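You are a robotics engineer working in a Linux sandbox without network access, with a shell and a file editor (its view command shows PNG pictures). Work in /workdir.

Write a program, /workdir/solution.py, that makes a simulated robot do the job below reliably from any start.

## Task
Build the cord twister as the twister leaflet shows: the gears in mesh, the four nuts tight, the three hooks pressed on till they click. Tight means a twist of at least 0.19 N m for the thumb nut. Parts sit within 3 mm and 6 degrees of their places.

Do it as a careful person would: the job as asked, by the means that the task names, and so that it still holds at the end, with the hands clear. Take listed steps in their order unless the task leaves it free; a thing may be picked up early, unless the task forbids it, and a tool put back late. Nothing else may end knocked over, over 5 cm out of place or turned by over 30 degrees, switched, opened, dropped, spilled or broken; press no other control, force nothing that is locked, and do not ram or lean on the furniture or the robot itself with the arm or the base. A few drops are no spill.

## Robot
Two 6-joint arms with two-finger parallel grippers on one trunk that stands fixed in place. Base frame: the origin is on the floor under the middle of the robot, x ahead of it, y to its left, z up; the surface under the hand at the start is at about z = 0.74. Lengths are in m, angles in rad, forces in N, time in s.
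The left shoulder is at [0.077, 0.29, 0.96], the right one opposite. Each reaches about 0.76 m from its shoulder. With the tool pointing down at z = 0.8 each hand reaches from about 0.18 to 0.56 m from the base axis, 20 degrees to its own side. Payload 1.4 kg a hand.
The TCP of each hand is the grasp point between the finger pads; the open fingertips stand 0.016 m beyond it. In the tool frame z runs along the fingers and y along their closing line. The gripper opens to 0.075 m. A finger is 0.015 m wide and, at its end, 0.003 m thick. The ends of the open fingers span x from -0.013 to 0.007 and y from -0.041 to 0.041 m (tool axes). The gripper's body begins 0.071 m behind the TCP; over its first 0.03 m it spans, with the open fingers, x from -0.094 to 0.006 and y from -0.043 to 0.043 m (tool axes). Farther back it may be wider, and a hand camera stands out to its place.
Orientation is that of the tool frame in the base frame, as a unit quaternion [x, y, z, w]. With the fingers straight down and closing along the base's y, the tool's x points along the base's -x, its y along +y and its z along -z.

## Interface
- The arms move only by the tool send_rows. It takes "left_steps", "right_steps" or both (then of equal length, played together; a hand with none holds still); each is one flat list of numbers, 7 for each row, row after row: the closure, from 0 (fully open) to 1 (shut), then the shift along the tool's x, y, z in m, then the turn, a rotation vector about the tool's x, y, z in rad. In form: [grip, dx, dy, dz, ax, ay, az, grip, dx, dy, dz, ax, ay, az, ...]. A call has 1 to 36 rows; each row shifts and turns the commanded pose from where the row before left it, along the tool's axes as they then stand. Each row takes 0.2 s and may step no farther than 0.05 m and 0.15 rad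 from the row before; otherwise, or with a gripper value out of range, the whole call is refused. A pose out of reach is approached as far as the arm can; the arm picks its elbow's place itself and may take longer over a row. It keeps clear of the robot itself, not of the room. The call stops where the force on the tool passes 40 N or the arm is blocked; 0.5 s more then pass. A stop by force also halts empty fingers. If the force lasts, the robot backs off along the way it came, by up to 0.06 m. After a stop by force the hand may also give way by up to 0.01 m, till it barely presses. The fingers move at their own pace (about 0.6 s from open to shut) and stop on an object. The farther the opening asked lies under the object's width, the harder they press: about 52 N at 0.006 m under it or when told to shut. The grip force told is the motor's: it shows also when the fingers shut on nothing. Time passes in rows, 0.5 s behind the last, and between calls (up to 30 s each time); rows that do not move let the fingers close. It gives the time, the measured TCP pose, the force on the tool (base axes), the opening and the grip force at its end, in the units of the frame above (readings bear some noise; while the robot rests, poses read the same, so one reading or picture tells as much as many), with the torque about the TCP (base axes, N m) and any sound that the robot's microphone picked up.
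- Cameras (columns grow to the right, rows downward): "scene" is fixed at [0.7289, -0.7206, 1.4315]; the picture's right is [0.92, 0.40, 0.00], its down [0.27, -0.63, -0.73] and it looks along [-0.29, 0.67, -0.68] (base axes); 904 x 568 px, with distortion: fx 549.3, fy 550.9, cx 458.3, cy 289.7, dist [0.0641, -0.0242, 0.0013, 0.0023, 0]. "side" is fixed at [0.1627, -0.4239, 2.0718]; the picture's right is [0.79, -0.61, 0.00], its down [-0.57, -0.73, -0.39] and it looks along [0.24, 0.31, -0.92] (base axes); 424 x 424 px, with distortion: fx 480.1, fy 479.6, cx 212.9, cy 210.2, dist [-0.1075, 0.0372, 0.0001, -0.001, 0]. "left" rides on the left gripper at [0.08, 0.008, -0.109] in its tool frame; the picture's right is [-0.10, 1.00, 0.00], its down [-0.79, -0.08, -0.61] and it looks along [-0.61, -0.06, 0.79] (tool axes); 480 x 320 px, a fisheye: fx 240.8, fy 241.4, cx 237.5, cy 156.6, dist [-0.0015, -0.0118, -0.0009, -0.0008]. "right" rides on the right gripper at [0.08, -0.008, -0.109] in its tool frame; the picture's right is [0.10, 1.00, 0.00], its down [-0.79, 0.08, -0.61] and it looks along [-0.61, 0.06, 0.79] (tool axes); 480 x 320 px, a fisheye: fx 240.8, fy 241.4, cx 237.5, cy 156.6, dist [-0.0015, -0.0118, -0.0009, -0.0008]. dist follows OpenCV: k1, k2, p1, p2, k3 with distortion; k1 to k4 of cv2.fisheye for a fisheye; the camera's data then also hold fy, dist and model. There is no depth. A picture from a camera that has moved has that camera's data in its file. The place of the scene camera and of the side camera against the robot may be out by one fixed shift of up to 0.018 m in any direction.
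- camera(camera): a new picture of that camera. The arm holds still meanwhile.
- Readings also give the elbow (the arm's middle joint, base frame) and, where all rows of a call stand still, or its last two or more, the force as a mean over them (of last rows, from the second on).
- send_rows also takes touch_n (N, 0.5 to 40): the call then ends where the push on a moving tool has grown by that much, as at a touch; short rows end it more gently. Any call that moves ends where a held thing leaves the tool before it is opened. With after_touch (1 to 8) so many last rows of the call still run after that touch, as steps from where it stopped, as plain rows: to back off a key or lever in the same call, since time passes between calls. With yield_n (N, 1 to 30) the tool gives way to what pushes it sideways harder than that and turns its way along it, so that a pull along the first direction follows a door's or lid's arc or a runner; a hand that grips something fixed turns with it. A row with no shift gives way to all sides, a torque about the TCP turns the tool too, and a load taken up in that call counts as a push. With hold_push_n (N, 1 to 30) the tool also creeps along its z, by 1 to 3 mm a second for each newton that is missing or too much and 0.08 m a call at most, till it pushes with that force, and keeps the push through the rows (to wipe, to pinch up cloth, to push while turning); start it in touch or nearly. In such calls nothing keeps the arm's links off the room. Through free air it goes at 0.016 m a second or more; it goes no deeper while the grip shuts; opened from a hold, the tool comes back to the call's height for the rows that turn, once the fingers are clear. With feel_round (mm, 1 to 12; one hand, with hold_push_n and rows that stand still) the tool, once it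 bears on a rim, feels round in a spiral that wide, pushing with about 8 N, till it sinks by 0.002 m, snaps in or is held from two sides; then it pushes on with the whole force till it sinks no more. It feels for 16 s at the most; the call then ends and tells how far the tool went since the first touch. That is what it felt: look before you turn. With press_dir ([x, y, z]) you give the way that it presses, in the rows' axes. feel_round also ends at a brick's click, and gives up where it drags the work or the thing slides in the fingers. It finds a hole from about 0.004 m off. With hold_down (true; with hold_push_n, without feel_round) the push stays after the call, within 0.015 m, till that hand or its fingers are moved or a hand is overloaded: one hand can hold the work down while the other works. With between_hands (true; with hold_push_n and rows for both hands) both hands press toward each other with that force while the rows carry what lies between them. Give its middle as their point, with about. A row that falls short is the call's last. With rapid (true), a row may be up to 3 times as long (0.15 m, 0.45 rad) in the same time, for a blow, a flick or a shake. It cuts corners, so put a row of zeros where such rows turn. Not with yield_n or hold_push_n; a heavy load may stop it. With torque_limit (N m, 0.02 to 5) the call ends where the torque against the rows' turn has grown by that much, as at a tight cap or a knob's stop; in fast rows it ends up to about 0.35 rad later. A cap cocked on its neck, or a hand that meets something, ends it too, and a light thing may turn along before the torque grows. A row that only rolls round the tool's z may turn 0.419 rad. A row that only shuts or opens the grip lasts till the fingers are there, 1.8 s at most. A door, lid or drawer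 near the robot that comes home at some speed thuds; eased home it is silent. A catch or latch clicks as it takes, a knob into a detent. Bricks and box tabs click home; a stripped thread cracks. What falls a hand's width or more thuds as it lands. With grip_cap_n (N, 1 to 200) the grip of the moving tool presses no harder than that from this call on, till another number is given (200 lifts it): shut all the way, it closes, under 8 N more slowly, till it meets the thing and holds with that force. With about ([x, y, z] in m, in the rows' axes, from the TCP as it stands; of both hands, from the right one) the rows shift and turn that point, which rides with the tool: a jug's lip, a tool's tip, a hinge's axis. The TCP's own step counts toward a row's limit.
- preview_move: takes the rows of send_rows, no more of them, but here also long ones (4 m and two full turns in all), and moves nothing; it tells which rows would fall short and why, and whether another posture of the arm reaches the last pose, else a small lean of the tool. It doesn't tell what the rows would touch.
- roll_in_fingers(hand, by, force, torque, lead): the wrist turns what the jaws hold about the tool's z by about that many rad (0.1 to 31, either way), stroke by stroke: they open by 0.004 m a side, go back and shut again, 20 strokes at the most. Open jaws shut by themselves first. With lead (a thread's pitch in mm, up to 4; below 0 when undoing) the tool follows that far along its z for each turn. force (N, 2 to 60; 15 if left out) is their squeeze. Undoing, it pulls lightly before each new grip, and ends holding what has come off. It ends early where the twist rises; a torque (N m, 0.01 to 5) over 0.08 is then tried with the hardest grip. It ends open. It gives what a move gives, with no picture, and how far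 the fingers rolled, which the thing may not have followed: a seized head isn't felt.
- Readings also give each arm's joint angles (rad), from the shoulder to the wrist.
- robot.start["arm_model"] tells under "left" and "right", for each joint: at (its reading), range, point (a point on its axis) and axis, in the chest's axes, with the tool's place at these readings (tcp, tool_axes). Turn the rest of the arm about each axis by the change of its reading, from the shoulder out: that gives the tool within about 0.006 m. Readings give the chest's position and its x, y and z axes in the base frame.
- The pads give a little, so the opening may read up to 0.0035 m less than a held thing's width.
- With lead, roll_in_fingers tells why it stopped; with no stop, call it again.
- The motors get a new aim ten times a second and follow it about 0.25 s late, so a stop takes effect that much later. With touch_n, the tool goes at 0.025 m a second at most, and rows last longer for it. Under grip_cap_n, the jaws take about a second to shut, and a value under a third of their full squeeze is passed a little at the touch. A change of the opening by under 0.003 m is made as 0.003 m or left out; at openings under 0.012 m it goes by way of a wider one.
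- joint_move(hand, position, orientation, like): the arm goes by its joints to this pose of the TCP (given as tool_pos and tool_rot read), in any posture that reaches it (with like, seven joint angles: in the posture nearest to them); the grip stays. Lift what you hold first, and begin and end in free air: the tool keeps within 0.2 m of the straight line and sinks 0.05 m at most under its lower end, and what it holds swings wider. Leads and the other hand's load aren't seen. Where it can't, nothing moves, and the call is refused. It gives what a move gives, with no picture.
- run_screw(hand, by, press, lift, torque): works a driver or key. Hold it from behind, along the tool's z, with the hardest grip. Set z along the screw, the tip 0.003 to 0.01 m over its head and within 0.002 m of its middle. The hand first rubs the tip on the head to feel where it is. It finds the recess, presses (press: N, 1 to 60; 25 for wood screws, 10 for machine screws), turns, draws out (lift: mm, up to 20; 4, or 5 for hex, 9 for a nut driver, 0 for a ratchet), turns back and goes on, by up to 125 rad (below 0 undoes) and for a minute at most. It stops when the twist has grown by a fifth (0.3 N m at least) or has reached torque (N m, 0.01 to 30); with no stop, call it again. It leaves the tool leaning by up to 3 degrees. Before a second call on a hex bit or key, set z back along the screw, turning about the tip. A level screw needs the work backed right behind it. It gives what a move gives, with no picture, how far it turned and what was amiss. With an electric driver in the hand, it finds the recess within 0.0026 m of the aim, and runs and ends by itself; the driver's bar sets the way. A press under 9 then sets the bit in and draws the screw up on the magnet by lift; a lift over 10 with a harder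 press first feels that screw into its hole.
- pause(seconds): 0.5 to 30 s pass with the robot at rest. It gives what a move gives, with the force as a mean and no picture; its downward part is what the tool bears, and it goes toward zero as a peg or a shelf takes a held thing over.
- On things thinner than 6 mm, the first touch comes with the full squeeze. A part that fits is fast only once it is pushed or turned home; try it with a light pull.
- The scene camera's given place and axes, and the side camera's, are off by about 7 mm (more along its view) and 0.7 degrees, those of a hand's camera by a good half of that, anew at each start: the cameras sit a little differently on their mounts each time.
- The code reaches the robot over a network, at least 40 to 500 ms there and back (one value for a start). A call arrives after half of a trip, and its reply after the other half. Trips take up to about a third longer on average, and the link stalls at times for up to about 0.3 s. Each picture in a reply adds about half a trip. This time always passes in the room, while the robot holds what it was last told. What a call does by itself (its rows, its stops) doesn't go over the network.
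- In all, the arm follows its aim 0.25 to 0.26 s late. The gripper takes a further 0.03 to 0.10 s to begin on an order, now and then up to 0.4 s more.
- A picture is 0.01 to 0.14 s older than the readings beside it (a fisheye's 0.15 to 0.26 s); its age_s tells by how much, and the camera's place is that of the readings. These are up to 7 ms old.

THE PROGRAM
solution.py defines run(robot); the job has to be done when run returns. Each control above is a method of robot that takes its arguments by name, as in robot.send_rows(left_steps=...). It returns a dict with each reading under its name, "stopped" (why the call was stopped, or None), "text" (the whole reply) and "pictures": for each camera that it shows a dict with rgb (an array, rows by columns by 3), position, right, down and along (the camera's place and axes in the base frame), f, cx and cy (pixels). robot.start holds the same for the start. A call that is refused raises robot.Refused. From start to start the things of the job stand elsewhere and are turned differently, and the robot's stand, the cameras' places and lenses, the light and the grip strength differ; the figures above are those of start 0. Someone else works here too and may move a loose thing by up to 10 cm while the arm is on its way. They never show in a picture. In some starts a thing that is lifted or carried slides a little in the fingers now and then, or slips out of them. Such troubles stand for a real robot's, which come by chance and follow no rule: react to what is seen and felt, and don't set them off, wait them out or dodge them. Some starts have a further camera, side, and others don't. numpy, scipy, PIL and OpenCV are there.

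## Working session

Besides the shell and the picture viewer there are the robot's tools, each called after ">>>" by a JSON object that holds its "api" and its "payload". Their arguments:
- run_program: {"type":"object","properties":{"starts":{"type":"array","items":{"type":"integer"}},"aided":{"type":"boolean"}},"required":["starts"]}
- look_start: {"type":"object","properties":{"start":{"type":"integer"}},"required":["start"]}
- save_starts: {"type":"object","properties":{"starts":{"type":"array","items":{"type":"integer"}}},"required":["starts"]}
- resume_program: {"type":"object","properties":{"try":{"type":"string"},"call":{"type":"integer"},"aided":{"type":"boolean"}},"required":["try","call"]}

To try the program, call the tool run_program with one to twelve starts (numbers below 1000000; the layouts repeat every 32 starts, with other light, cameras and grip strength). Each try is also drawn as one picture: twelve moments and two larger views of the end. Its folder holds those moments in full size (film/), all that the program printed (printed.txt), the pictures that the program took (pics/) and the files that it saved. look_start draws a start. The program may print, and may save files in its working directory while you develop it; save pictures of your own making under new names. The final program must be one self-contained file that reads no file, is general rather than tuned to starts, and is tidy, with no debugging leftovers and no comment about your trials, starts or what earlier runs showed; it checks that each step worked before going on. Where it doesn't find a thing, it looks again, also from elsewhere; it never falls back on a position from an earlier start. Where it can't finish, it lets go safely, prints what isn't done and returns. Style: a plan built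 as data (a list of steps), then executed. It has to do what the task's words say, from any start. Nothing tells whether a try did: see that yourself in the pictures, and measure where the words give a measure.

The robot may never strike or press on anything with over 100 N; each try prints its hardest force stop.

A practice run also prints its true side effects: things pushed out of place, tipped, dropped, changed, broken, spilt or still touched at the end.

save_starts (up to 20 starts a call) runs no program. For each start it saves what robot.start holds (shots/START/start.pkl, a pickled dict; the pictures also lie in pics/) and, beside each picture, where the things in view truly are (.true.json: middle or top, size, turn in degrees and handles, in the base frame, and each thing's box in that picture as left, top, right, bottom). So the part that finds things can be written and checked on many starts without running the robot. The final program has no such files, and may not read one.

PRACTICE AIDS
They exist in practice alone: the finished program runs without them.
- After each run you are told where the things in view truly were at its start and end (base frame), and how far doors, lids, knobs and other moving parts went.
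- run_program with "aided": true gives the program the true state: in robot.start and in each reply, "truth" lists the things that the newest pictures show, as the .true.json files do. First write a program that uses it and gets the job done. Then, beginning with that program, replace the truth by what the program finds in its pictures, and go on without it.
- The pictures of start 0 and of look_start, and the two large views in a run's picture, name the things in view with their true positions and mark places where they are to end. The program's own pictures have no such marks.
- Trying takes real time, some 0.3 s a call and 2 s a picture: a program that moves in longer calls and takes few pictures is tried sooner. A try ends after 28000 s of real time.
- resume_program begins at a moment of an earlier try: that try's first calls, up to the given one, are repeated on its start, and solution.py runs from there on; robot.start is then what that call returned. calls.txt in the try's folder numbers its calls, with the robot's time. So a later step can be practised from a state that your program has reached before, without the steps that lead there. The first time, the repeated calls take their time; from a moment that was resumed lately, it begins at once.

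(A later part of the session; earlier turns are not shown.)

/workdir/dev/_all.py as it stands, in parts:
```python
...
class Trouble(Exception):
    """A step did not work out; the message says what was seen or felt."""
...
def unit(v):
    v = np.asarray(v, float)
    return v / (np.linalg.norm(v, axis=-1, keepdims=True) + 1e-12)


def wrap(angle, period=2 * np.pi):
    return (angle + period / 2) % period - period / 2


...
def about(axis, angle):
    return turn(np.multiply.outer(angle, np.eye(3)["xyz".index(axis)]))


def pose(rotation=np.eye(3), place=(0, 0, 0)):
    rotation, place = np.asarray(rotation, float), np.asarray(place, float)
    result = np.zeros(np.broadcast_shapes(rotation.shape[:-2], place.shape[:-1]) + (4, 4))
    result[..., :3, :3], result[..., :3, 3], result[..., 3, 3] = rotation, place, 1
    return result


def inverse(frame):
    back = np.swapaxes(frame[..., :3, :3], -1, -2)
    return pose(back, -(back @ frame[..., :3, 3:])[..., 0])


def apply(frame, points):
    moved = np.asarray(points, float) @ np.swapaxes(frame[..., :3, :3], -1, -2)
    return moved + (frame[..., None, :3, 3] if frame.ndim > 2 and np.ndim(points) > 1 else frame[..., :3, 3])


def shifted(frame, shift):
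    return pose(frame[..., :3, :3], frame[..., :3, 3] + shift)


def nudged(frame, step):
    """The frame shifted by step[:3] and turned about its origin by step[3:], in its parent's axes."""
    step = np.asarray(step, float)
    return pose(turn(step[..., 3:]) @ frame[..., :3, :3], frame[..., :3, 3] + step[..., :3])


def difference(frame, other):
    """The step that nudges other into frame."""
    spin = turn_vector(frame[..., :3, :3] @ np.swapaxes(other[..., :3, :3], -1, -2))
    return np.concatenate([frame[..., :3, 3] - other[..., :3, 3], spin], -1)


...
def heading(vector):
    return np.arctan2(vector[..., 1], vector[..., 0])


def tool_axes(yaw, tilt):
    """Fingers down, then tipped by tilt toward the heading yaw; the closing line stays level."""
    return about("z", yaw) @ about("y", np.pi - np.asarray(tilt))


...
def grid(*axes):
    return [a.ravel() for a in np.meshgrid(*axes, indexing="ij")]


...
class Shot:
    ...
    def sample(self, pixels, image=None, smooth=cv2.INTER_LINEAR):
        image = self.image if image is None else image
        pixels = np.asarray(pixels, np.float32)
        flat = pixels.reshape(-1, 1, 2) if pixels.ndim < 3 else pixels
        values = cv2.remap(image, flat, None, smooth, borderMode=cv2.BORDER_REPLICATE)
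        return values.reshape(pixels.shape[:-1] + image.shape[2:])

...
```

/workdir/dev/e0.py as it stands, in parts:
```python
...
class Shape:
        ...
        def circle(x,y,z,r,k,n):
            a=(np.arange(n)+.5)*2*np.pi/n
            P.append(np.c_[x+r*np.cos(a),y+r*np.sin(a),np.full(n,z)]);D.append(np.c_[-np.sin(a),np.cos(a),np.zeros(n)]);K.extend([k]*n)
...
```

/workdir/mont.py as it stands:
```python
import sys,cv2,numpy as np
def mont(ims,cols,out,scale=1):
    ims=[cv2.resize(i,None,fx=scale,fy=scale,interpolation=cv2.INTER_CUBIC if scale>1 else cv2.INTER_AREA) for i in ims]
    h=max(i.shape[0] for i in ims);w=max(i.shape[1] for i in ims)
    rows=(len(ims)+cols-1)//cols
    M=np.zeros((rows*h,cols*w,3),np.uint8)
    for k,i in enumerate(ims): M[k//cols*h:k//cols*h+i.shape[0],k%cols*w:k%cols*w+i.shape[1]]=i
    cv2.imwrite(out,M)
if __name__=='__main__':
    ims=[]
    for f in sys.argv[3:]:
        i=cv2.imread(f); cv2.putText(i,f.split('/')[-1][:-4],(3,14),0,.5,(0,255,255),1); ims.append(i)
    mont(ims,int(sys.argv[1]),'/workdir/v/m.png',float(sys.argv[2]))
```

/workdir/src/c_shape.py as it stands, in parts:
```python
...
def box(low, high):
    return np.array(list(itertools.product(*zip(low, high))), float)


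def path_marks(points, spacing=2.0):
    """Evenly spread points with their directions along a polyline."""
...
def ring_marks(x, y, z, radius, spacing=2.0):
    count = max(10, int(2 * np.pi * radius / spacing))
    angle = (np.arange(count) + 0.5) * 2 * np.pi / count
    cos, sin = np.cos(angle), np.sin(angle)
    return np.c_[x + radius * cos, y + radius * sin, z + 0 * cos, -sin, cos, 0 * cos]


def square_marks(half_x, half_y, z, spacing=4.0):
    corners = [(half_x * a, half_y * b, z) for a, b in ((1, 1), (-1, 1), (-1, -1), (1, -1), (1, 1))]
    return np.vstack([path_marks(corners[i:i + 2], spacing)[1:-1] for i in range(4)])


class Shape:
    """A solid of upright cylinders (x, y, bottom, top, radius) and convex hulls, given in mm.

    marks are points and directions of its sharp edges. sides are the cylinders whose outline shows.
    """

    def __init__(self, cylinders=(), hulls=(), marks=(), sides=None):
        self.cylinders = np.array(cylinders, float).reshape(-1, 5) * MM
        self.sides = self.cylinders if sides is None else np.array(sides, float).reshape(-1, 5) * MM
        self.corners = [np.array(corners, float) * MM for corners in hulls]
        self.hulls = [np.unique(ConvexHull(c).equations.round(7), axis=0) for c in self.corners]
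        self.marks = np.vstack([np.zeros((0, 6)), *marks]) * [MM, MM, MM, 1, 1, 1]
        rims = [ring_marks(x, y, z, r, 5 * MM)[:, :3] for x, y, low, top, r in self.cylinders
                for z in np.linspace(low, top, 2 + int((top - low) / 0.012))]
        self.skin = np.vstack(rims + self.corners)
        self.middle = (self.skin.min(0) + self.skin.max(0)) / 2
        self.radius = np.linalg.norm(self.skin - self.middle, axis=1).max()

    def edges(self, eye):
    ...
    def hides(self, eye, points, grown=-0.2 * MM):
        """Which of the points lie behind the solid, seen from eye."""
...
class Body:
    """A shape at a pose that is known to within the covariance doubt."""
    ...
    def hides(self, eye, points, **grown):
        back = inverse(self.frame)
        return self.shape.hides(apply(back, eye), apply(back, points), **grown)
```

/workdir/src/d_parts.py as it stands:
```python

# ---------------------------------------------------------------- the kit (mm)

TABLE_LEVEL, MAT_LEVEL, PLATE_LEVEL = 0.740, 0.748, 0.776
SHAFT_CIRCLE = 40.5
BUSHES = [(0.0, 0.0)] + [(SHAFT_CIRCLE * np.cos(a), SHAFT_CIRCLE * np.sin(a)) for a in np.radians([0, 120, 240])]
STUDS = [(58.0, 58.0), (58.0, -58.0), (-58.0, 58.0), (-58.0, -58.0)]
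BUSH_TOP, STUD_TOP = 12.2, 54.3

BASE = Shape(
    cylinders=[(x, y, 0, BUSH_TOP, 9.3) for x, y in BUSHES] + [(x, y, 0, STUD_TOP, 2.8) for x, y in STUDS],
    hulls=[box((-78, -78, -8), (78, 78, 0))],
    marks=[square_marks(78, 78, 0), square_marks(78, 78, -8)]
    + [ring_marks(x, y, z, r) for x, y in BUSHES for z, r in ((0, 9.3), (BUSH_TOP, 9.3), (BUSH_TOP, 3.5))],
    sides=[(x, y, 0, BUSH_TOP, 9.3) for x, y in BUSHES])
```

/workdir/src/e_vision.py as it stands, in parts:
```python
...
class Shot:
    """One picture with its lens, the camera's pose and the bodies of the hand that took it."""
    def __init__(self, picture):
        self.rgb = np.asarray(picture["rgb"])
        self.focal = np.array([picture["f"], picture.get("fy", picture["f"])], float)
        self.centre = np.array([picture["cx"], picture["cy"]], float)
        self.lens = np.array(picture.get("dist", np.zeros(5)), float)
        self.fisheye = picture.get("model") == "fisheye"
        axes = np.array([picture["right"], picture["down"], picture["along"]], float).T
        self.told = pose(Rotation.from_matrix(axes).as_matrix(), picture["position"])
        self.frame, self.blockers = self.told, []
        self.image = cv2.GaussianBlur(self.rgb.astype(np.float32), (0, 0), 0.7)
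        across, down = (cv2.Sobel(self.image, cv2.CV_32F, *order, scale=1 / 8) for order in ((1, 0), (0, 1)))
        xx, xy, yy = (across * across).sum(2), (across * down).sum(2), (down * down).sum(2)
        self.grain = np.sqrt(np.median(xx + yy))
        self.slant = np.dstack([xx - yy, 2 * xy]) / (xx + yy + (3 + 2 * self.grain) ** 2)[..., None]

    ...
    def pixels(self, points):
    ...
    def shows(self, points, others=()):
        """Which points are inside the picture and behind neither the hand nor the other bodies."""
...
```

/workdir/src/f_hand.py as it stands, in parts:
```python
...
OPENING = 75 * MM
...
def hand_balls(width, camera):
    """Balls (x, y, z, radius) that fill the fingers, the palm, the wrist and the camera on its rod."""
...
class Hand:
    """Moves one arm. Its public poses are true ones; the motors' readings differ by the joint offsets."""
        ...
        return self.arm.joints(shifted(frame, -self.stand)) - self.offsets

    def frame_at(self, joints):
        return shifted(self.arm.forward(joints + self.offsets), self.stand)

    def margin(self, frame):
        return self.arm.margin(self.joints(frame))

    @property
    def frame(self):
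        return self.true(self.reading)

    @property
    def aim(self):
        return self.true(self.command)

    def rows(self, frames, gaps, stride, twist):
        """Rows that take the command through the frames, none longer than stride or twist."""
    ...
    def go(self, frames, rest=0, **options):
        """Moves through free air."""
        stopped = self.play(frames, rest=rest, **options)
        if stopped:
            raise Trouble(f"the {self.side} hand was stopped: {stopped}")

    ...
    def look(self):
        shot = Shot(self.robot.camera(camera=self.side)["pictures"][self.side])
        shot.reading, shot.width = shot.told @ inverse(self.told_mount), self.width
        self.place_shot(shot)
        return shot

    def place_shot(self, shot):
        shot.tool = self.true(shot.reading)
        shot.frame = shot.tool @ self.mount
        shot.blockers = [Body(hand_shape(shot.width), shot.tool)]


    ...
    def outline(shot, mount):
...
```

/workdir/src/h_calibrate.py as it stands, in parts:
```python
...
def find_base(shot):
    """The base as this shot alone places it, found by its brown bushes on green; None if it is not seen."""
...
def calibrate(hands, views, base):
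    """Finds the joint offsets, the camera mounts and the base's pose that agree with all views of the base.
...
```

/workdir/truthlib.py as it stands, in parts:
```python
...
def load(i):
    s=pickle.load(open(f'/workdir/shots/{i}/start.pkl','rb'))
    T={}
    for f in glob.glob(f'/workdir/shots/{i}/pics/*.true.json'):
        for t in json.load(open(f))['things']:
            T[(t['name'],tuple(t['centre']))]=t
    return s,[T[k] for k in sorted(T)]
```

```bash
cd /workdir && python3 - <<'EOF'
p='src/c_shape.py';s=open(p).read()
s=s.replace('''    marks are points and directions of its sharp edges. sides are the cylinders whose outline shows.
    """

    def __init__(self, cylinders=(), hulls=(), marks=(), sides=None):''','''    marks are points and directions of its sharp edges, and sides the cylinders whose outline shows.
    bulk is a plainer shape around it, for keeping clear of it.
    """

    def __init__(self, cylinders=(), hulls=(), marks=(), sides=None, bulk=None):
        self.bulk = bulk or self''')
s=s.replace('''        self.middle = (self.skin.min(0) + self.skin.max(0)) / 2
''','''        self.low, self.high = self.skin.min(0), self.skin.max(0)
        self.middle = (self.low + self.high) / 2
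''')
s=s.replace('''        return self.shape.hides(apply(back, eye), apply(back, points), **grown)
''','''        return self.shape.hides(apply(back, eye), apply(back, points), **grown)

    def distance(self, points, horizon=0.06):
        """Distances to the body, exact as far as the horizon."""
        local, shape = apply(inverse(self.frame), points), self.shape.bulk
        near = ((local > shape.low - horizon) & (local < shape.high + horizon)).all(-1)
        found = np.full(near.shape, horizon)
        found[near] = np.minimum(shape.distance(local[near]), horizon)
        return found
''')
open(p,'w').write(s)
EOF
cat >> src/d_parts.py <<'EOF'


def gear_shape(teeth, root, tip, bottom, top, hub_top, height):
    hub, shaft = 7.9, 3.7
    flank = np.array([(root, -2.15), (tip, -1.0), (tip, 1.0), (root, 2.15)])
    marks = [ring_marks(0, 0, z, r) for z, r in ((top, hub), (hub_top, hub), (hub_top, shaft), (height, 2.3))]
    hulls = []
    for spin in about("z", np.arange(teeth) * 2 * np.pi / teeth):
        faces = [np.c_[flank, [z] * 4] @ spin.T for z in (bottom, top)]
        hulls.append(np.vstack(faces))
        for a, b, c, d in faces:
            marks += [path_marks([a, b]), path_marks([c, d]), np.r_[(b + c) / 2, unit(c - b)][None]]
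    round_parts = [(0, 0, 0, height, shaft), (0, 0, top, hub_top, hub)]
    return Shape(round_parts + [(0, 0, bottom, top, root)], hulls, marks,
                 sides=[(0, 0, 1, bottom, shaft), round_parts[1], (0, 0, hub_top, height - 2, shaft)],
                 bulk=Shape(round_parts + [(0, 0, bottom, top, tip)]))


def tube_shape(height, radius, bore):
    return Shape([(0, 0, 0, height, radius)], marks=[ring_marks(0, 0, z, r) for z in (0, height) for r in (radius, bore)])


DRIVE_GEAR = gear_shape(20, 22.0, 27.0, 34.0, 43.2, 54.5, 70.0)
SMALL_GEAR = gear_shape(12, 12.0, 16.9, 11.7, 20.8, 32.2, 52.0)
SPACER = tube_shape(35.5, 8.0, 3.7)
NUT = tube_shape(14.0, 12.3, 3.0)
HOOK = Shape([(0, 0, 0, 18, 9), (0, 0, 18, 42, 8)])
COVER = Shape(
    cylinders=[(0, 0, 4, 22.5, 10.8)], hulls=[box((-72, -72, 0), (72, 72, 4))],
    marks=[square_marks(72, 72, 0), square_marks(72, 72, 4)]
    + [ring_marks(0, 0, z, r) for z, r in ((4, 10.8), (22.5, 10.8), (22.5, 4.3))]
    + [ring_marks(x, y, 4, 3.7) for x, y in STUDS] + [ring_marks(x, y, 4, 6.9) for x, y in BUSHES[1:]])

# The work station, in the axes of the base.
MAT = Shape(hulls=[box((-205, -322, -36), (125, 320, -28))])
STOPS = Shape(hulls=[box((-88, -88, -28), (88, 88, -12))])
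RACK = Shape(hulls=[box((-170, 153, -28), (82, 191, 10))])
RAILS = Shape(hulls=[box((-25, -268, -28), (95, -180, -12))])
LEAFLET = Shape(hulls=[[(x, y, z) for y in (-175, 252) for x, z in ((188, -36), (346, 240), (400, -36))]])

# The table and the robot's own stand, in the robot's axes.
TABLE = Shape(hulls=[box((100, -1500, 640), (1500, 1500, TABLE_LEVEL / MM))])
STAND = Shape(cylinders=[(60, y, 850, 1000, 60) for y in (-300, 300)],
              hulls=[box((-100, -436, 808), (163, 436, 852)), box((-100, -110, 600), (110, 110, 808))])
EOF
cat > src/g_space.py <<'EOF'

# ---------------------------------------------------------------- free space

def between(start, goal, count):
    return nudged(start, np.linspace(0, 1, count + 1)[:, None] * difference(goal, start))


def lengths(path, place, spin):
    """The lengths of a path's pieces, in units of place metres or spin radians, whichever is more."""
    steps = difference(path[1:], path[:-1])
    return np.maximum(np.linalg.norm(steps[:, :3], axis=1) / place, np.linalg.norm(steps[:, 3:], axis=1) / spin)


def clearance(balls, frames, bodies):
    """For each frame, the least gap between the balls that ride on it and the bodies."""
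    points = apply(frames, balls[:, :3])
    low, high = points.min((0, 1)), points.max((0, 1))
    least = np.full(len(frames), 0.05)
    for body in bodies:
        if np.linalg.norm(body.middle - np.clip(body.middle, low, high)) < body.shape.radius + 0.1:
            near = body.distance(frames[:, :3, 3], 0.35) < 0.35
            gaps = body.distance(points[near], 0.1) - balls[:, 3]
            least[near] = np.minimum(least[near], gaps.min(1, initial=1))
    return least


def route(hand, start, goal, bodies, room=20 * MM):
    """Waypoints from start to goal that keep the hand and its load off the bodies; None if there are none."""
    balls = hand.balls(hand.gap, hand.load)

    def allowed(frames):
        return np.clip(hand.joints(frames), hand.arm.low, hand.arm.high)

    def raised(frames, level):
        lowest = (apply(frames, balls[:, :3])[..., 2] - balls[:, 3]).min(1)
        return hand.frame_at(allowed(shifted(frames, np.outer(np.maximum(level - lowest, 0), UP))))

    for level in (0, 0.79, 0.82, 0.855, 0.89, 0.92, 0.95):
        ends = raised(np.array([start, goal]), level)
        first, last = allowed(ends)
        middle = raised(hand.frame_at(np.linspace(first, last, 3 + int(abs(last - first).max() / 0.025))), level)
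        rise, sink = (between(a, b, 1 + int(lengths(np.array([a, b]), 8 * MM, 0.04)[0]))
                      for a, b in ((start, middle[0]), (middle[-1], goal)))
        path = np.concatenate([rise[:-1], middle, sink[1:]])
        gaps = clearance(balls, path, bodies)
        way = np.r_[0, np.cumsum(lengths(path, 1, 10))]
        needed = np.minimum(room, np.minimum(gaps[0] + 0.1 * way, gaps[-1] + 0.1 * (way[-1] - way)))
        if np.all(gaps > needed - 2 * MM):
            beats = np.r_[0, np.cumsum(lengths(path, np.clip(gaps[1:], 0.012, 0.043), 0.135))]
            at = np.interp(np.linspace(0, beats[-1], 2 + int(beats[-1])), beats, np.arange(len(path)))[1:]
            piece = np.minimum(at.astype(int), len(path) - 2)
            return nudged(path[piece], (at - piece)[:, None] * difference(path[piece + 1], path[piece]))
    return None


def viewpoints(hand, target, bodies, distances, tilts=range(-20, 51, 10), sways=range(-75, 76, 15), leans=(17,)):
    """Tool poses in free air from which the hand camera sees the target ahead of the fingers."""
    sway, tilt, distance, lean = grid(np.radians(sways), np.radians(tilts), distances, np.radians(leans))
    axes = tool_axes(heading(target - hand.arm.root) + sway, tilt)
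    sight = np.stack([-np.sin(lean), 0 * lean, np.cos(lean)], -1)
    frames = pose(axes, target - (axes @ (distance[:, None] * sight + hand.mount[:3, 3])[..., None])[..., 0])
    frames = frames[hand.margin(frames) > 0.08]
    return frames[clearance(hand.balls(OPENING, hand.load), frames, bodies) > 25 * MM] if len(frames) else frames
EOF
python3 - <<'EOF'
p='/workdir/src/f_hand.py';s=open(p).read()
s=s.replace('''    @property
    def frame(self):''','''    def balls(self, width, load=None):
        """Balls that fill the hand and the load, a body in the tool's axes."""
        balls = hand_balls(width, self.mount)
        if load is None:
            return balls
        skin = apply(load.frame, np.vstack([load.shape.bulk.skin, load.shape.marks[::8, :3]]))
        return np.vstack([balls, np.c_[skin, np.zeros(len(skin))]])

    @property
    def frame(self):''')
open(p,'w').write(s)
EOF
cat > src/k_cell.py <<'EOF'

# ---------------------------------------------------------------- the work cell

class Cell:
    """The two hands and what is known about the bench."""

    def __init__(self, robot):
        self.robot = robot
        self.hands = [Hand(robot, "left"), Hand(robot, "right")]
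        self.fixtures = [Body(TABLE, pose()), Body(STAND, pose())]
        self.base, self.parts, self.survey = None, [], []

    def obstacles(self, hand, skip=()):
        other = self.hands[hand is self.hands[0]]
        idle = Body(IDLE_HAND, other.frame)
        return [b for b in self.fixtures + self.parts + [idle] if not any(b is s for s in skip)]

    def rest_pose(self, hand):
        return pose(tool_axes(0.5 * np.sign(hand.arm.root[1]), 0), hand.arm.root * [0, 1.42, 0] + [0.28, 0, 0.98])

    def travel(self, hand, goal, rest=2):
        """Takes the hand through free air to the goal, with the other one out of the way."""
        other = self.hands[hand is self.hands[0]]
        if np.linalg.norm(difference(other.aim, self.rest_pose(other))[:3]) > 0.02:
            self.park(other)
        self.move(hand, goal, rest)

    def park(self, hand):
        self.move(hand, self.rest_pose(hand), 1)

    def move(self, hand, goal, rest):
        path = route(hand, hand.aim, goal, self.obstacles(hand))
        if path is None:
            raise Trouble(f"the {hand.side} hand finds no free way")
        hand.go(path, rest=rest)

    def look_from(self, hand, frame):
        self.travel(hand, frame, rest=3)
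        return hand.look()

    def overview(self, stations):
        """Pictures of the bench from camera stations (x, y on the hand's own side, tilt)."""
        shots = []
        for hand in self.hands:
            for x, y, tilt in stations:
                eye = np.array([x, y * np.sign(hand.arm.root[1]), 1.06])
                axes = tool_axes(0.3 * heading(eye - hand.arm.root), tilt * DEG)
                shots.append(self.look_from(hand, pose(axes, eye - axes @ hand.mount[:3, 3])))
        self.survey += shots
        return shots

    def set_base(self, base):
        self.base = base
        self.fixtures[2:] = [base] + [Body(shape, base.frame) for shape in (MAT, STOPS, RACK, RAILS, LEAFLET)]

    def find_station(self):
        """Finds the base and calibrates both arms on it."""
        for stations in OVERVIEWS:
            found = [body for body in map(find_base, self.overview(stations)) if body]
            if found:
                break
        else:
            raise Trouble("the base is nowhere to be seen")
        self.set_base(consensus(found))
        views = [self.base_views(hand) for hand in self.hands[::-1]][::-1]
        base, misses = calibrate(self.hands, views, consensus([body for seen in views for _, body in seen]))
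        if np.median(misses) > 8:
            raise Trouble("the views of the base do not agree")
        self.set_base(base)
        for shot in self.survey:
            shot.hand.place_shot(shot)

    def base_views(self, hand, count=7):
        frames = viewpoints(hand, self.base.frame[:3, 3], self.obstacles(hand), (0.21, 0.25, 0.3), leans=(17, 22))
        frames = frames[frames[:, 2, 3] > 0.87]
        joints, chosen = hand.joints(frames), [int(frames[:, 2, 2].argmin())]
        while len(chosen) < 2 * count:
            chosen.append(int(np.linalg.norm(joints[:, None] - joints[chosen], axis=2).min(1).argmax()))
        seen = []
        for k in sorted(chosen[:count], key=lambda k: joints[k, 5]) + chosen[count:]:
            if len(seen) < count:
                self.survey.append(self.look_from(hand, frames[k]))
                body = find_base(self.survey[-1])
                seen += [(self.survey[-1], body)] if body else []
        if len(seen) < 4:
            raise Trouble(f"the {hand.side} camera does not make out the base")
        return seen


IDLE_HAND = Shape(hulls=[box((-110, -50, -290), (20, 50, 16)), box((0, -25, -130), (100, 25, -90))])
OVERVIEWS = [[(0.22, 0.38, -12), (0.42, 0.40, 12), (0.42, 0.12, 12), (0.22, 0.12, -12)],
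             [(0.25, 0.25, -10), (0.33, 0.50, 0), (0.46, 0.27, 22), (0.33, 0.02, 5)]]
EOF
cat >> src/h_calibrate.py <<'EOF'


def consensus(bases):
    """The upright pose that most sightings of the base agree on."""
    frames = np.array([body.frame for body in bases])
    yaws = heading(frames[:, :3, 0])
    yaw = yaws[abs(wrap(yaws[:, None] - yaws)).sum(1).argmin()]
    alike = abs(wrap(yaws - yaw)) < 10 * DEG
    place = [*np.median(frames[alike, :2, 3], 0), PLATE_LEVEL]
    return Body(BASE, pose(about("z", yaw + np.median(wrap(yaws[alike] - yaw))), place))
EOF
python3 - <<'EOF'
p='/workdir/src/f_hand.py';s=open(p).read()
s=s.replace("shot.reading, shot.width = shot.told @ inverse(self.told_mount), self.width","shot.hand, shot.width, shot.reading = self, self.width, shot.told @ inverse(self.told_mount)")
open(p,'w').write(s)
EOF
cat > dev/rt.py <<'EOF'
# dev runtime: exec'd by the dev solution.py
import glob,sys,pickle,os,time,types,traceback
sys.path[:0]=['/workdir']
_src=''.join(open(f).read() for f in sorted(glob.glob('/workdir/src/*.py')))
open('program.py','w').write(_src)
M=types.ModuleType('prog');sys.modules['prog']=M
exec(compile(_src,os.path.abspath('program.py'),'exec'),M.__dict__)
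globals().update({k:v for k,v in M.__dict__.items() if not k.startswith('__')})
np.set_printoptions(precision=4,suppress=True,linewidth=200)
_log=open('log.txt','a')
def say(*a): print(*a,file=_log,flush=True)
def mm(v,n=1): return (np.asarray(v)*1e3).round(n)
def dg(v,n=1): return np.degrees(v).round(n)
def pdiff(a,b): d=difference(a,b);return f'{mm(d[:3])}mm {dg(d[3:])}deg'
class Spy:
    def __init__(s,robot,calls=0):
        s.r=robot;s.start=robot.start;s.Refused=robot.Refused;s.n=calls;s.truth={};s.last_truth=robot.start.get('truth');s.verbose=True
    def __getstate__(s): return {'n':s.n}
    def __getattr__(s,name):
        if name.startswith('__') or name=='r': raise AttributeError(name)
        def call(**kw):
            r=getattr(s.r,name)(**kw);s.n+=1
            if r.get('truth') is not None: s.last_truth=r['truth']
            if name=='camera': say(f'#{s.n} camera',kw['camera'])
            else:
                h='left' if 'left_steps' in kw or kw.get('hand')=='left' else 'right'
                o={k:(np.round(v,3).tolist() if not isinstance(v,(str,bool)) else v) for k,v in kw.items() if not k.endswith('_steps')}
                extra=[l for l in r['text'].split('\n') if not l.startswith(('left_','right_','time','chest','truth')) and l.strip()]
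                say(f"#{s.n} t={r['time']:.1f} {name[:9]} {h[0]} {len(kw.get(h+'_steps',[]))//7} {o or ''} p={mm(r[h+'_tool_pos'])} F={r[h+'_contact_force']} T={r[h+'_ft_torque']} w={r[h+'_grip_width']*1e3:.1f} g={r[h+'_gripper_force']}",' | '.join(extra)[:400])
            return r
        return call
def _shot_get(s):
    d=dict(s.__dict__);[d.pop(k,None) for k in('image','slant','grain')];return d
def _shot_set(s,d):
    s.__dict__.update(d);s.prepare()
M.Shot.__getstate__=_shot_get;M.Shot.__setstate__=_shot_set
class _P(pickle.Pickler):
    def persistent_id(s,o):
        if isinstance(o,Spy): return 'robot'
        if isinstance(o,(M.Shape,getattr(M,'Kind',M.Shape))):
            for k,v in M.__dict__.items():
                if v is o: return k
def dump(o,f): _P(open(f,'wb')).dump(o)
def undump(f,robot=None):
    class U(pickle.Unpickler):
        def persistent_load(s,k): return robot if k=='robot' else M.__dict__[k]
    return U(open(f,'rb')).load()
def checkpoint(cell,name):
    dump(cell,f'cp_{name}.pkl');say(f'== checkpoint {name} call {cell.robot.n}')
def draw(shot,bodies,z=3,others=(),centre=None,half=60,gamma=1):
    im=cv2.resize(shot.rgb[:,:,::-1],None,fx=z,fy=z,interpolation=cv2.INTER_CUBIC)
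    if gamma!=1: im=(255*(im/255.)**gamma).astype(np.uint8)
    for k,b in enumerate(bodies):
        for u in shot.outline(b,others)[1]: cv2.circle(im,tuple(int(round(x)) for x in (u+.5)*z-.5),1,[(255,0,255),(0,255,255),(255,255,0)][k%3],-1)
    if centre is not None:
        u=shot.pixels(centre) if len(centre)==3 else np.array(centre,float)
        im=cv2.getRectSubPix(im,(int(2*half*z),int(2*half*z)),tuple(np.clip(np.round(u*z),0,np.array(im.shape[1::-1])-1)))
    return im
from mont import mont
EOF
python3 - <<'EOF'
p='/workdir/src/e_vision.py';s=open(p).read()
s=s.replace("""        self.frame, self.blockers = self.told, []
        self.image""","""        self.frame, self.blockers = self.told, []
        self.prepare()

    def prepare(self):
        self.image""")
open(p,'w').write(s)
EOF
cat > solution.py <<'EOF'
exec(open('/workdir/dev/rt.py').read())
def run(robot):
    robot=Spy(robot);cell=Cell(robot);t=time.time()
    cell.find_station();say('base',cell.base.frame[:3,3],dg(heading(cell.base.frame[:3,0])),time.time()-t)
    checkpoint(cell,'cal')
    shots=[]
    T=robot.start['truth']
    todo=[t for t in T if t['name']=='strand hook']+[t for t in T if t['name'] in('thumb nut','spacer') and t['tilt']>3][:3]+[t for t in T if t['name']=='thumb nut'][:1]+[t for t in T if t['name']=='spacer'][:1]
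    for t in T:
        if t['name']!='gear cover': cell.parts.append(Body(Shape([(0,0,-20,25 if 'gear' in t['name'] else 18,25)]),pose(place=t['centre'])))
    todo.sort(key=lambda t:-t['centre'][1])
    for t in todo:
        c=np.array(t['centre']);hand=cell.hands[int(c[1]<0)]
        F=viewpoints(hand,c,cell.obstacles(hand),(.11,.13,.15,.17),sways=range(-105,106,15),leans=(10,17))
        if not len(F): continue
        eye=apply(F,hand.mount[:3,3]);d=np.linalg.norm(eye-c,axis=1);u=unit(eye-c);ch=[int((d-.03*u[:,2]).argmin())]
        for k in range(3): ch.append(int((np.linalg.norm(u[:,None]-u[ch],axis=2).min(1)-5*d).argmax()))
        for k in sorted(set(ch),key=lambda k:hand.joints(F[k])[5]):
            try: shots.append((t,cell.look_from(hand,F[k])))
            except Trouble as e: say(e)
    dump((cell,shots,T),'shots.pkl')
    for h in cell.hands: cell.park(h)
EOF
```

```text
(no output)
```

>>> {"api": "run_program", "payload": {"starts": [5,6,21], "aided": true}}

```text
start 5: the program ran to its end; ended at 250 s after 124 calls; force stops 0; side effects: none; picture: runs/007_start5/film.png
truly, at the start (base frame, m): drive gear middle [0.539, 0.395, 0.783], turned 103.0 degrees; small gear middle [0.415, 0.29, 0.8], turned -90.0 degrees; small gear middle [0.355, 0.29, 0.8], turned -90.0 degrees; small gear middle [0.295, 0.29, 0.8], turned -90.0 degrees; spacer middle [0.373, -0.033, 0.766], turned 15.0 degrees; spacer middle [0.323, -0.025, 0.766], turned -96.0 degrees; spacer middle [0.312, -0.184, 0.766], turned 34.0 degrees; spacer middle [0.307, -0.138, 0.766], turned 159.0 degrees; gear cover middle [0.472, -0.107, 0.775], turned -90.0 degrees; thumb nut middle [0.322, 0.023, 0.755], turned -70.0 degrees; thumb nut middle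 [0.229, 0.132, 0.751], turned 63.0 degrees; thumb nut middle [0.341, -0.265, 0.747], turned 42.0 degrees; thumb nut middle [0.396, -0.224, 0.747], turned -178.0 degrees; strand hook middle [0.257, 0.218, 0.756], turned 117.0 degrees; strand hook middle [0.284, 0.355, 0.756], turned -38.0 degrees; strand hook middle [0.274, 0.396, 0.756], turned 25.0 degrees
truly, at the end (base frame, m): drive gear middle [0.539, 0.395, 0.783], turned 103.0 degrees; small gear middle [0.415, 0.29, 0.8], turned -90.0 degrees; small gear middle [0.355, 0.29, 0.8], turned -90.0 degrees; small gear middle [0.295, 0.29, 0.8], turned -90.0 degrees; spacer middle [0.373, -0.033, 0.766], turned 15.0 degrees; spacer middle [0.323, -0.025, 0.766], turned -96.0 degrees; spacer middle [0.312, -0.184, 0.766], turned 34.0 degrees; spacer middle [0.307, -0.138, 0.766], turned 159.0 degrees; gear cover middle [0.472, -0.107, 0.775], turned -90.0 degrees; thumb nut middle [0.322, 0.023, 0.755], turned -70.0 degrees; thumb nut middle [0.229, 0.132, 0.751], turned 63.0 degrees; thumb nut middle [0.341, -0.265, 0.747], turned 42.0 degrees; thumb nut middle [0.396, -0.224, 0.747], turned -178.0 degrees; strand hook middle [0.257, 0.218, 0.756], turned 117.0 degrees; strand hook middle [0.284, 0.355, 0.756], turned -38.0 degrees; strand hook middle [0.274, 0.396, 0.756], turned 25.0 degrees

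start 6: the program ran to its end; ended at 233 s after 124 calls; force stops 0; side effects: none; picture: runs/007_start6/film.png
truly, at the start (base frame, m): drive gear middle [0.459, 0.411, 0.783], turned 96.0 degrees; small gear middle [0.515, 0.29, 0.8], turned -90.0 degrees; small gear middle [0.455, 0.29, 0.8], turned -90.0 degrees; small gear middle [0.395, 0.29, 0.8], turned -90.0 degrees; spacer middle [0.4, 0.225, 0.766], turned 156.0 degrees; spacer middle [0.599, -0.006, 0.766], turned 100.0 degrees; spacer middle [0.456, -0.194, 0.766], turned -100.0 degrees; spacer middle [0.39, -0.14, 0.766], turned 175.0 degrees; gear cover middle [0.572, -0.107, 0.775], turned -90.0 degrees; thumb nut middle [0.328, -0.023, 0.751], turned -107.0 degrees; thumb nut middle [0.328, 0.065, 0.751], turned -65.0 degrees; thumb nut middle [0.335, -0.273, 0.747], turned 165.0 degrees; thumb nut middle [0.308, -0.092, 0.747], turned -117.0 degrees; strand hook middle [0.627, 0.377, 0.756], turned 166.0 degrees; strand hook middle [0.371, 0.357, 0.756], turned 59.0 degrees; strand hook middle [0.488, 0.234, 0.756], turned 31.0 degrees
truly, at the end (base frame, m): drive gear middle [0.459, 0.411, 0.783], turned 96.0 degrees; small gear middle [0.515, 0.29, 0.8], turned -90.0 degrees; small gear middle [0.455, 0.29, 0.8], turned -90.0 degrees; small gear middle [0.395, 0.29, 0.8], turned -90.0 degrees; spacer middle [0.4, 0.225, 0.766], turned 156.0 degrees; spacer middle [0.599, -0.006, 0.766], turned 100.0 degrees; spacer middle [0.456, -0.194, 0.766], turned -100.0 degrees; spacer middle [0.39, -0.14, 0.766], turned 175.0 degrees; gear cover middle [0.572, -0.107, 0.775], turned -90.0 degrees; thumb nut middle [0.328, -0.023, 0.751], turned -107.0 degrees; thumb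 nut middle [0.328, 0.065, 0.751], turned -65.0 degrees; thumb nut middle [0.335, -0.273, 0.747], turned 165.0 degrees; thumb nut middle [0.308, -0.092, 0.747], turned -117.0 degrees; strand hook middle [0.627, 0.377, 0.756], turned 166.0 degrees; strand hook middle [0.371, 0.357, 0.756], turned 59.0 degrees; strand hook middle [0.488, 0.234, 0.756], turned 31.0 degrees

start 21: the program ran to its end; ended at 225 s after 126 calls; force stops 0; side effects: none; picture: runs/007_start21/film.png
truly, at the start (base frame, m): drive gear middle [0.412, 0.215, 0.783], turned 71.0 degrees; small gear middle [0.565, 0.29, 0.8], turned -90.0 degrees; small gear middle [0.505, 0.29, 0.8], turned -90.0 degrees; small gear middle [0.445, 0.29, 0.8], turned -90.0 degrees; spacer middle [0.367, 0.154, 0.748], turned -90.0 degrees; spacer middle [0.423, 0.046, 0.766], turned -33.0 degrees; spacer middle [0.367, -0.103, 0.748], turned -92.0 degrees; spacer middle [0.407, -0.161, 0.766], turned 47.0 degrees; gear cover middle [0.622, -0.107, 0.775], turned -90.0 degrees; thumb nut middle [0.714, 0.12, 0.755], turned -24.0 degrees; thumb nut middle [0.373, 0.107, 0.752], turned 62.0 degrees; thumb nut middle [0.623, -0.282, 0.747], turned 83.0 degrees; thumb nut middle [0.571, -0.223, 0.747], turned -37.0 degrees; strand hook middle [0.703, 0.356, 0.756], turned -153.0 degrees; strand hook middle [0.583, 0.223, 0.756], turned 11.0 degrees; strand hook middle [0.38, 0.276, 0.756], turned 54.0 degrees
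truly, at the end (base frame, m): drive gear middle [0.412, 0.215, 0.783], turned 71.0 degrees; small gear middle [0.565, 0.29, 0.8], turned -90.0 degrees; small gear middle [0.505, 0.29, 0.8], turned -90.0 degrees; small gear middle [0.445, 0.29, 0.8], turned -90.0 degrees; spacer middle [0.367, 0.154, 0.748], turned -90.0 degrees; spacer middle [0.423, 0.046, 0.766], turned -33.0 degrees; spacer middle [0.367, -0.103, 0.748], turned -92.0 degrees; spacer middle [0.407, -0.161, 0.766], turned 47.0 degrees; gear cover middle [0.622, -0.107, 0.775], turned -90.0 degrees; thumb nut middle [0.714, 0.12, 0.755], turned -24.0 degrees; thumb nut middle [0.373, 0.107, 0.752], turned 62.0 degrees; thumb nut middle [0.623, -0.282, 0.747], turned 83.0 degrees; thumb nut middle [0.571, -0.223, 0.747], turned -37.0 degrees; strand hook middle [0.703, 0.356, 0.756], turned -153.0 degrees; strand hook middle [0.583, 0.223, 0.756], turned 11.0 degrees; strand hook middle [0.38, 0.276, 0.756], turned 54.0 degrees
```

```bash
cd /workdir && cat runs/007_start21/log.txt | cut -c1-170 | sed -n '1,12p;52,62p'; grep -h base runs/007*/log.txt; cat > dev/off.py <<'EOF'
import os;os.makedirs('/tmp/w',exist_ok=True);os.chdir('/tmp/w')
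exec(open('/workdir/dev/rt.py').read())
def upright_crop(s,c,half,n=200,gamma=.75):
    w=unit(c-s.eye);r=unit(np.cross(w,UP));d=np.cross(w,r)
    xs=np.linspace(-half,half,n);Y,X=np.meshgrid(xs,xs,indexing='ij')
    im=s.sample(s.pixels(c+X[...,None]*r+Y[...,None]*d),s.rgb,cv2.INTER_CUBIC)[:,:,::-1].copy()
    im=(255*(im/255.)**gamma).astype(np.uint8)
    cv2.putText(im,'%d'%np.degrees(np.arcsin(-w[2])),(2,12),0,.4,(0,255,255));return im
EOF
cat > dev/t16.py <<'EOF'
exec(open('/workdir/dev/off.py').read())
ims=[];im2=[]
for r in(5,6,21):
    cell,shots,T=undump(f'/workdir/runs/007_start{r}/shots.pkl')
    for t,s in shots: (ims if t['name']=='strand hook' else im2).append(upright_crop(s,np.array(t['centre']),.028 if t['name']=='strand hook' else .024,200 if t['name']=='strand hook' else 150))
print(len(ims),len(im2))
mont(ims[:8]+ims[12:28],6,'/workdir/v/a.png');mont(im2[:40],8,'/workdir/v/b.png')
EOF
python3 dev/t16.py
```

```text
#1 t=2.9 send_rows r 11  p=[ 280.1 -426.7  979.4] F=[1.0, -0.3, 0.7] T=[0.0, 0.01, 0.0] w=75.0 g=0.0 right joints allow a turn about the tool's z of: [2.094, -2.094]
#2 t=5.0 send_rows l 7  p=[277.4 379.1 936.3] F=[-0.3, -0.2, 0.7] T=[-0.01, -0.02, 0.02] w=75.0 g=0.0 left joints allow a turn about the tool's z of: [1.92, -2.269]
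#3 camera left
#4 t=8.0 send_rows l 9  p=[522.8 402.1 970. ] F=[-2.0, -0.5, -0.7] T=[0.01, 0.01, 0.0] w=75.0 g=0.0 left joints allow a turn about the tool's z of: [1.92, -2.269]
#5 camera left
#6 t=11.5 send_rows l 12  p=[501.7 106.  957.6] F=[2.4, -0.2, -0.3] T=[-0.03, -0.01, 0.02] w=75.0 g=0.1 left joints allow a turn about the tool's z of: [0.0, -1.745]
#7 camera left
#8 t=14.6 send_rows l 10  p=[273.4  98.4 936.3] F=[1.3, -0.5, 0.1] T=[0.02, 0.0, -0.01] w=75.0 g=0.1 left joints allow a turn about the tool's z of: [2.618, -1.571]
#9 camera left
#10 t=17.7 send_rows l 10  p=[278.9 424.6 981.4] F=[0.5, 0.0, -0.2] T=[0.0, 0.01, 0.01] w=75.0 g=0.1 left joints allow a turn about the tool's z of: [2.094, -2.094]
#11 t=19.9 send_rows r 7  p=[ 274.9 -379.2  937.6] F=[0.2, 0.0, 0.4] T=[0.04, -0.01, -0.02] w=75.0 g=0.1 right joints allow a turn about the tool's z of: [2.269, -1.92]
#12 camera right
#52 t=83.6 send_rows l 5  p=[530.1 226.2 885.3] F=[-0.9, -0.6, 0.7] T=[0.02, 0.04, -0.05] w=75.0 g=0.0 left joints allow a turn about the tool's z of: [1.047, -3.142]
#53 camera left
#54 t=85.7 send_rows l 5  p=[526.6 233.4 883.4] F=[1.0, -0.2, 0.0] T=[0.05, 0.0, 0.01] w=75.0 g=0.1 left joints allow a turn about the tool's z of: [1.047, -3.142]
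#55 camera left
#56 t=88.0 send_rows l 6  p=[564.5 225.  908.8] F=[-3.0, -0.5, -1.4] T=[-0.01, 0.01, 0.0] w=75.0 g=0.0 left joints allow a turn about the tool's z of: [0.698, -0.698]
#57 camera left
#58 t=90.0 send_rows l 4  p=[560.7 238.5 884. ] F=[2.8, 0.4, -0.1] T=[0.03, 0.03, 0.05] w=75.0 g=0.1 left joints allow a turn about the tool's z of: [0.524, -1.047]
#59 camera left
#60 t=92.2 send_rows l 5  p=[558.9 246.  883.3] F=[2.3, 1.4, -0.1] T=[-0.01, 0.01, 0.0] w=75.0 g=0.1 left joints allow a turn about the tool's z of: [0.524, -3.665]
#61 camera left
#62 t=94.6 send_rows l 6  p=[534.6 213.8 906.8] F=[2.2, -0.2, 0.6] T=[-0.01, 0.0, -0.01] w=75.0 g=0.1 left joints allow a turn about the tool's z of: [1.047, -3.142]
base [0.5977 0.1201 0.776 ] 0.7 52.7365300655365
base [0.4436 0.1106 0.776 ] -0.6 64.24568676948547
base [0.5387 0.1167 0.776 ] 0.1 58.4700140953064
35 41
```

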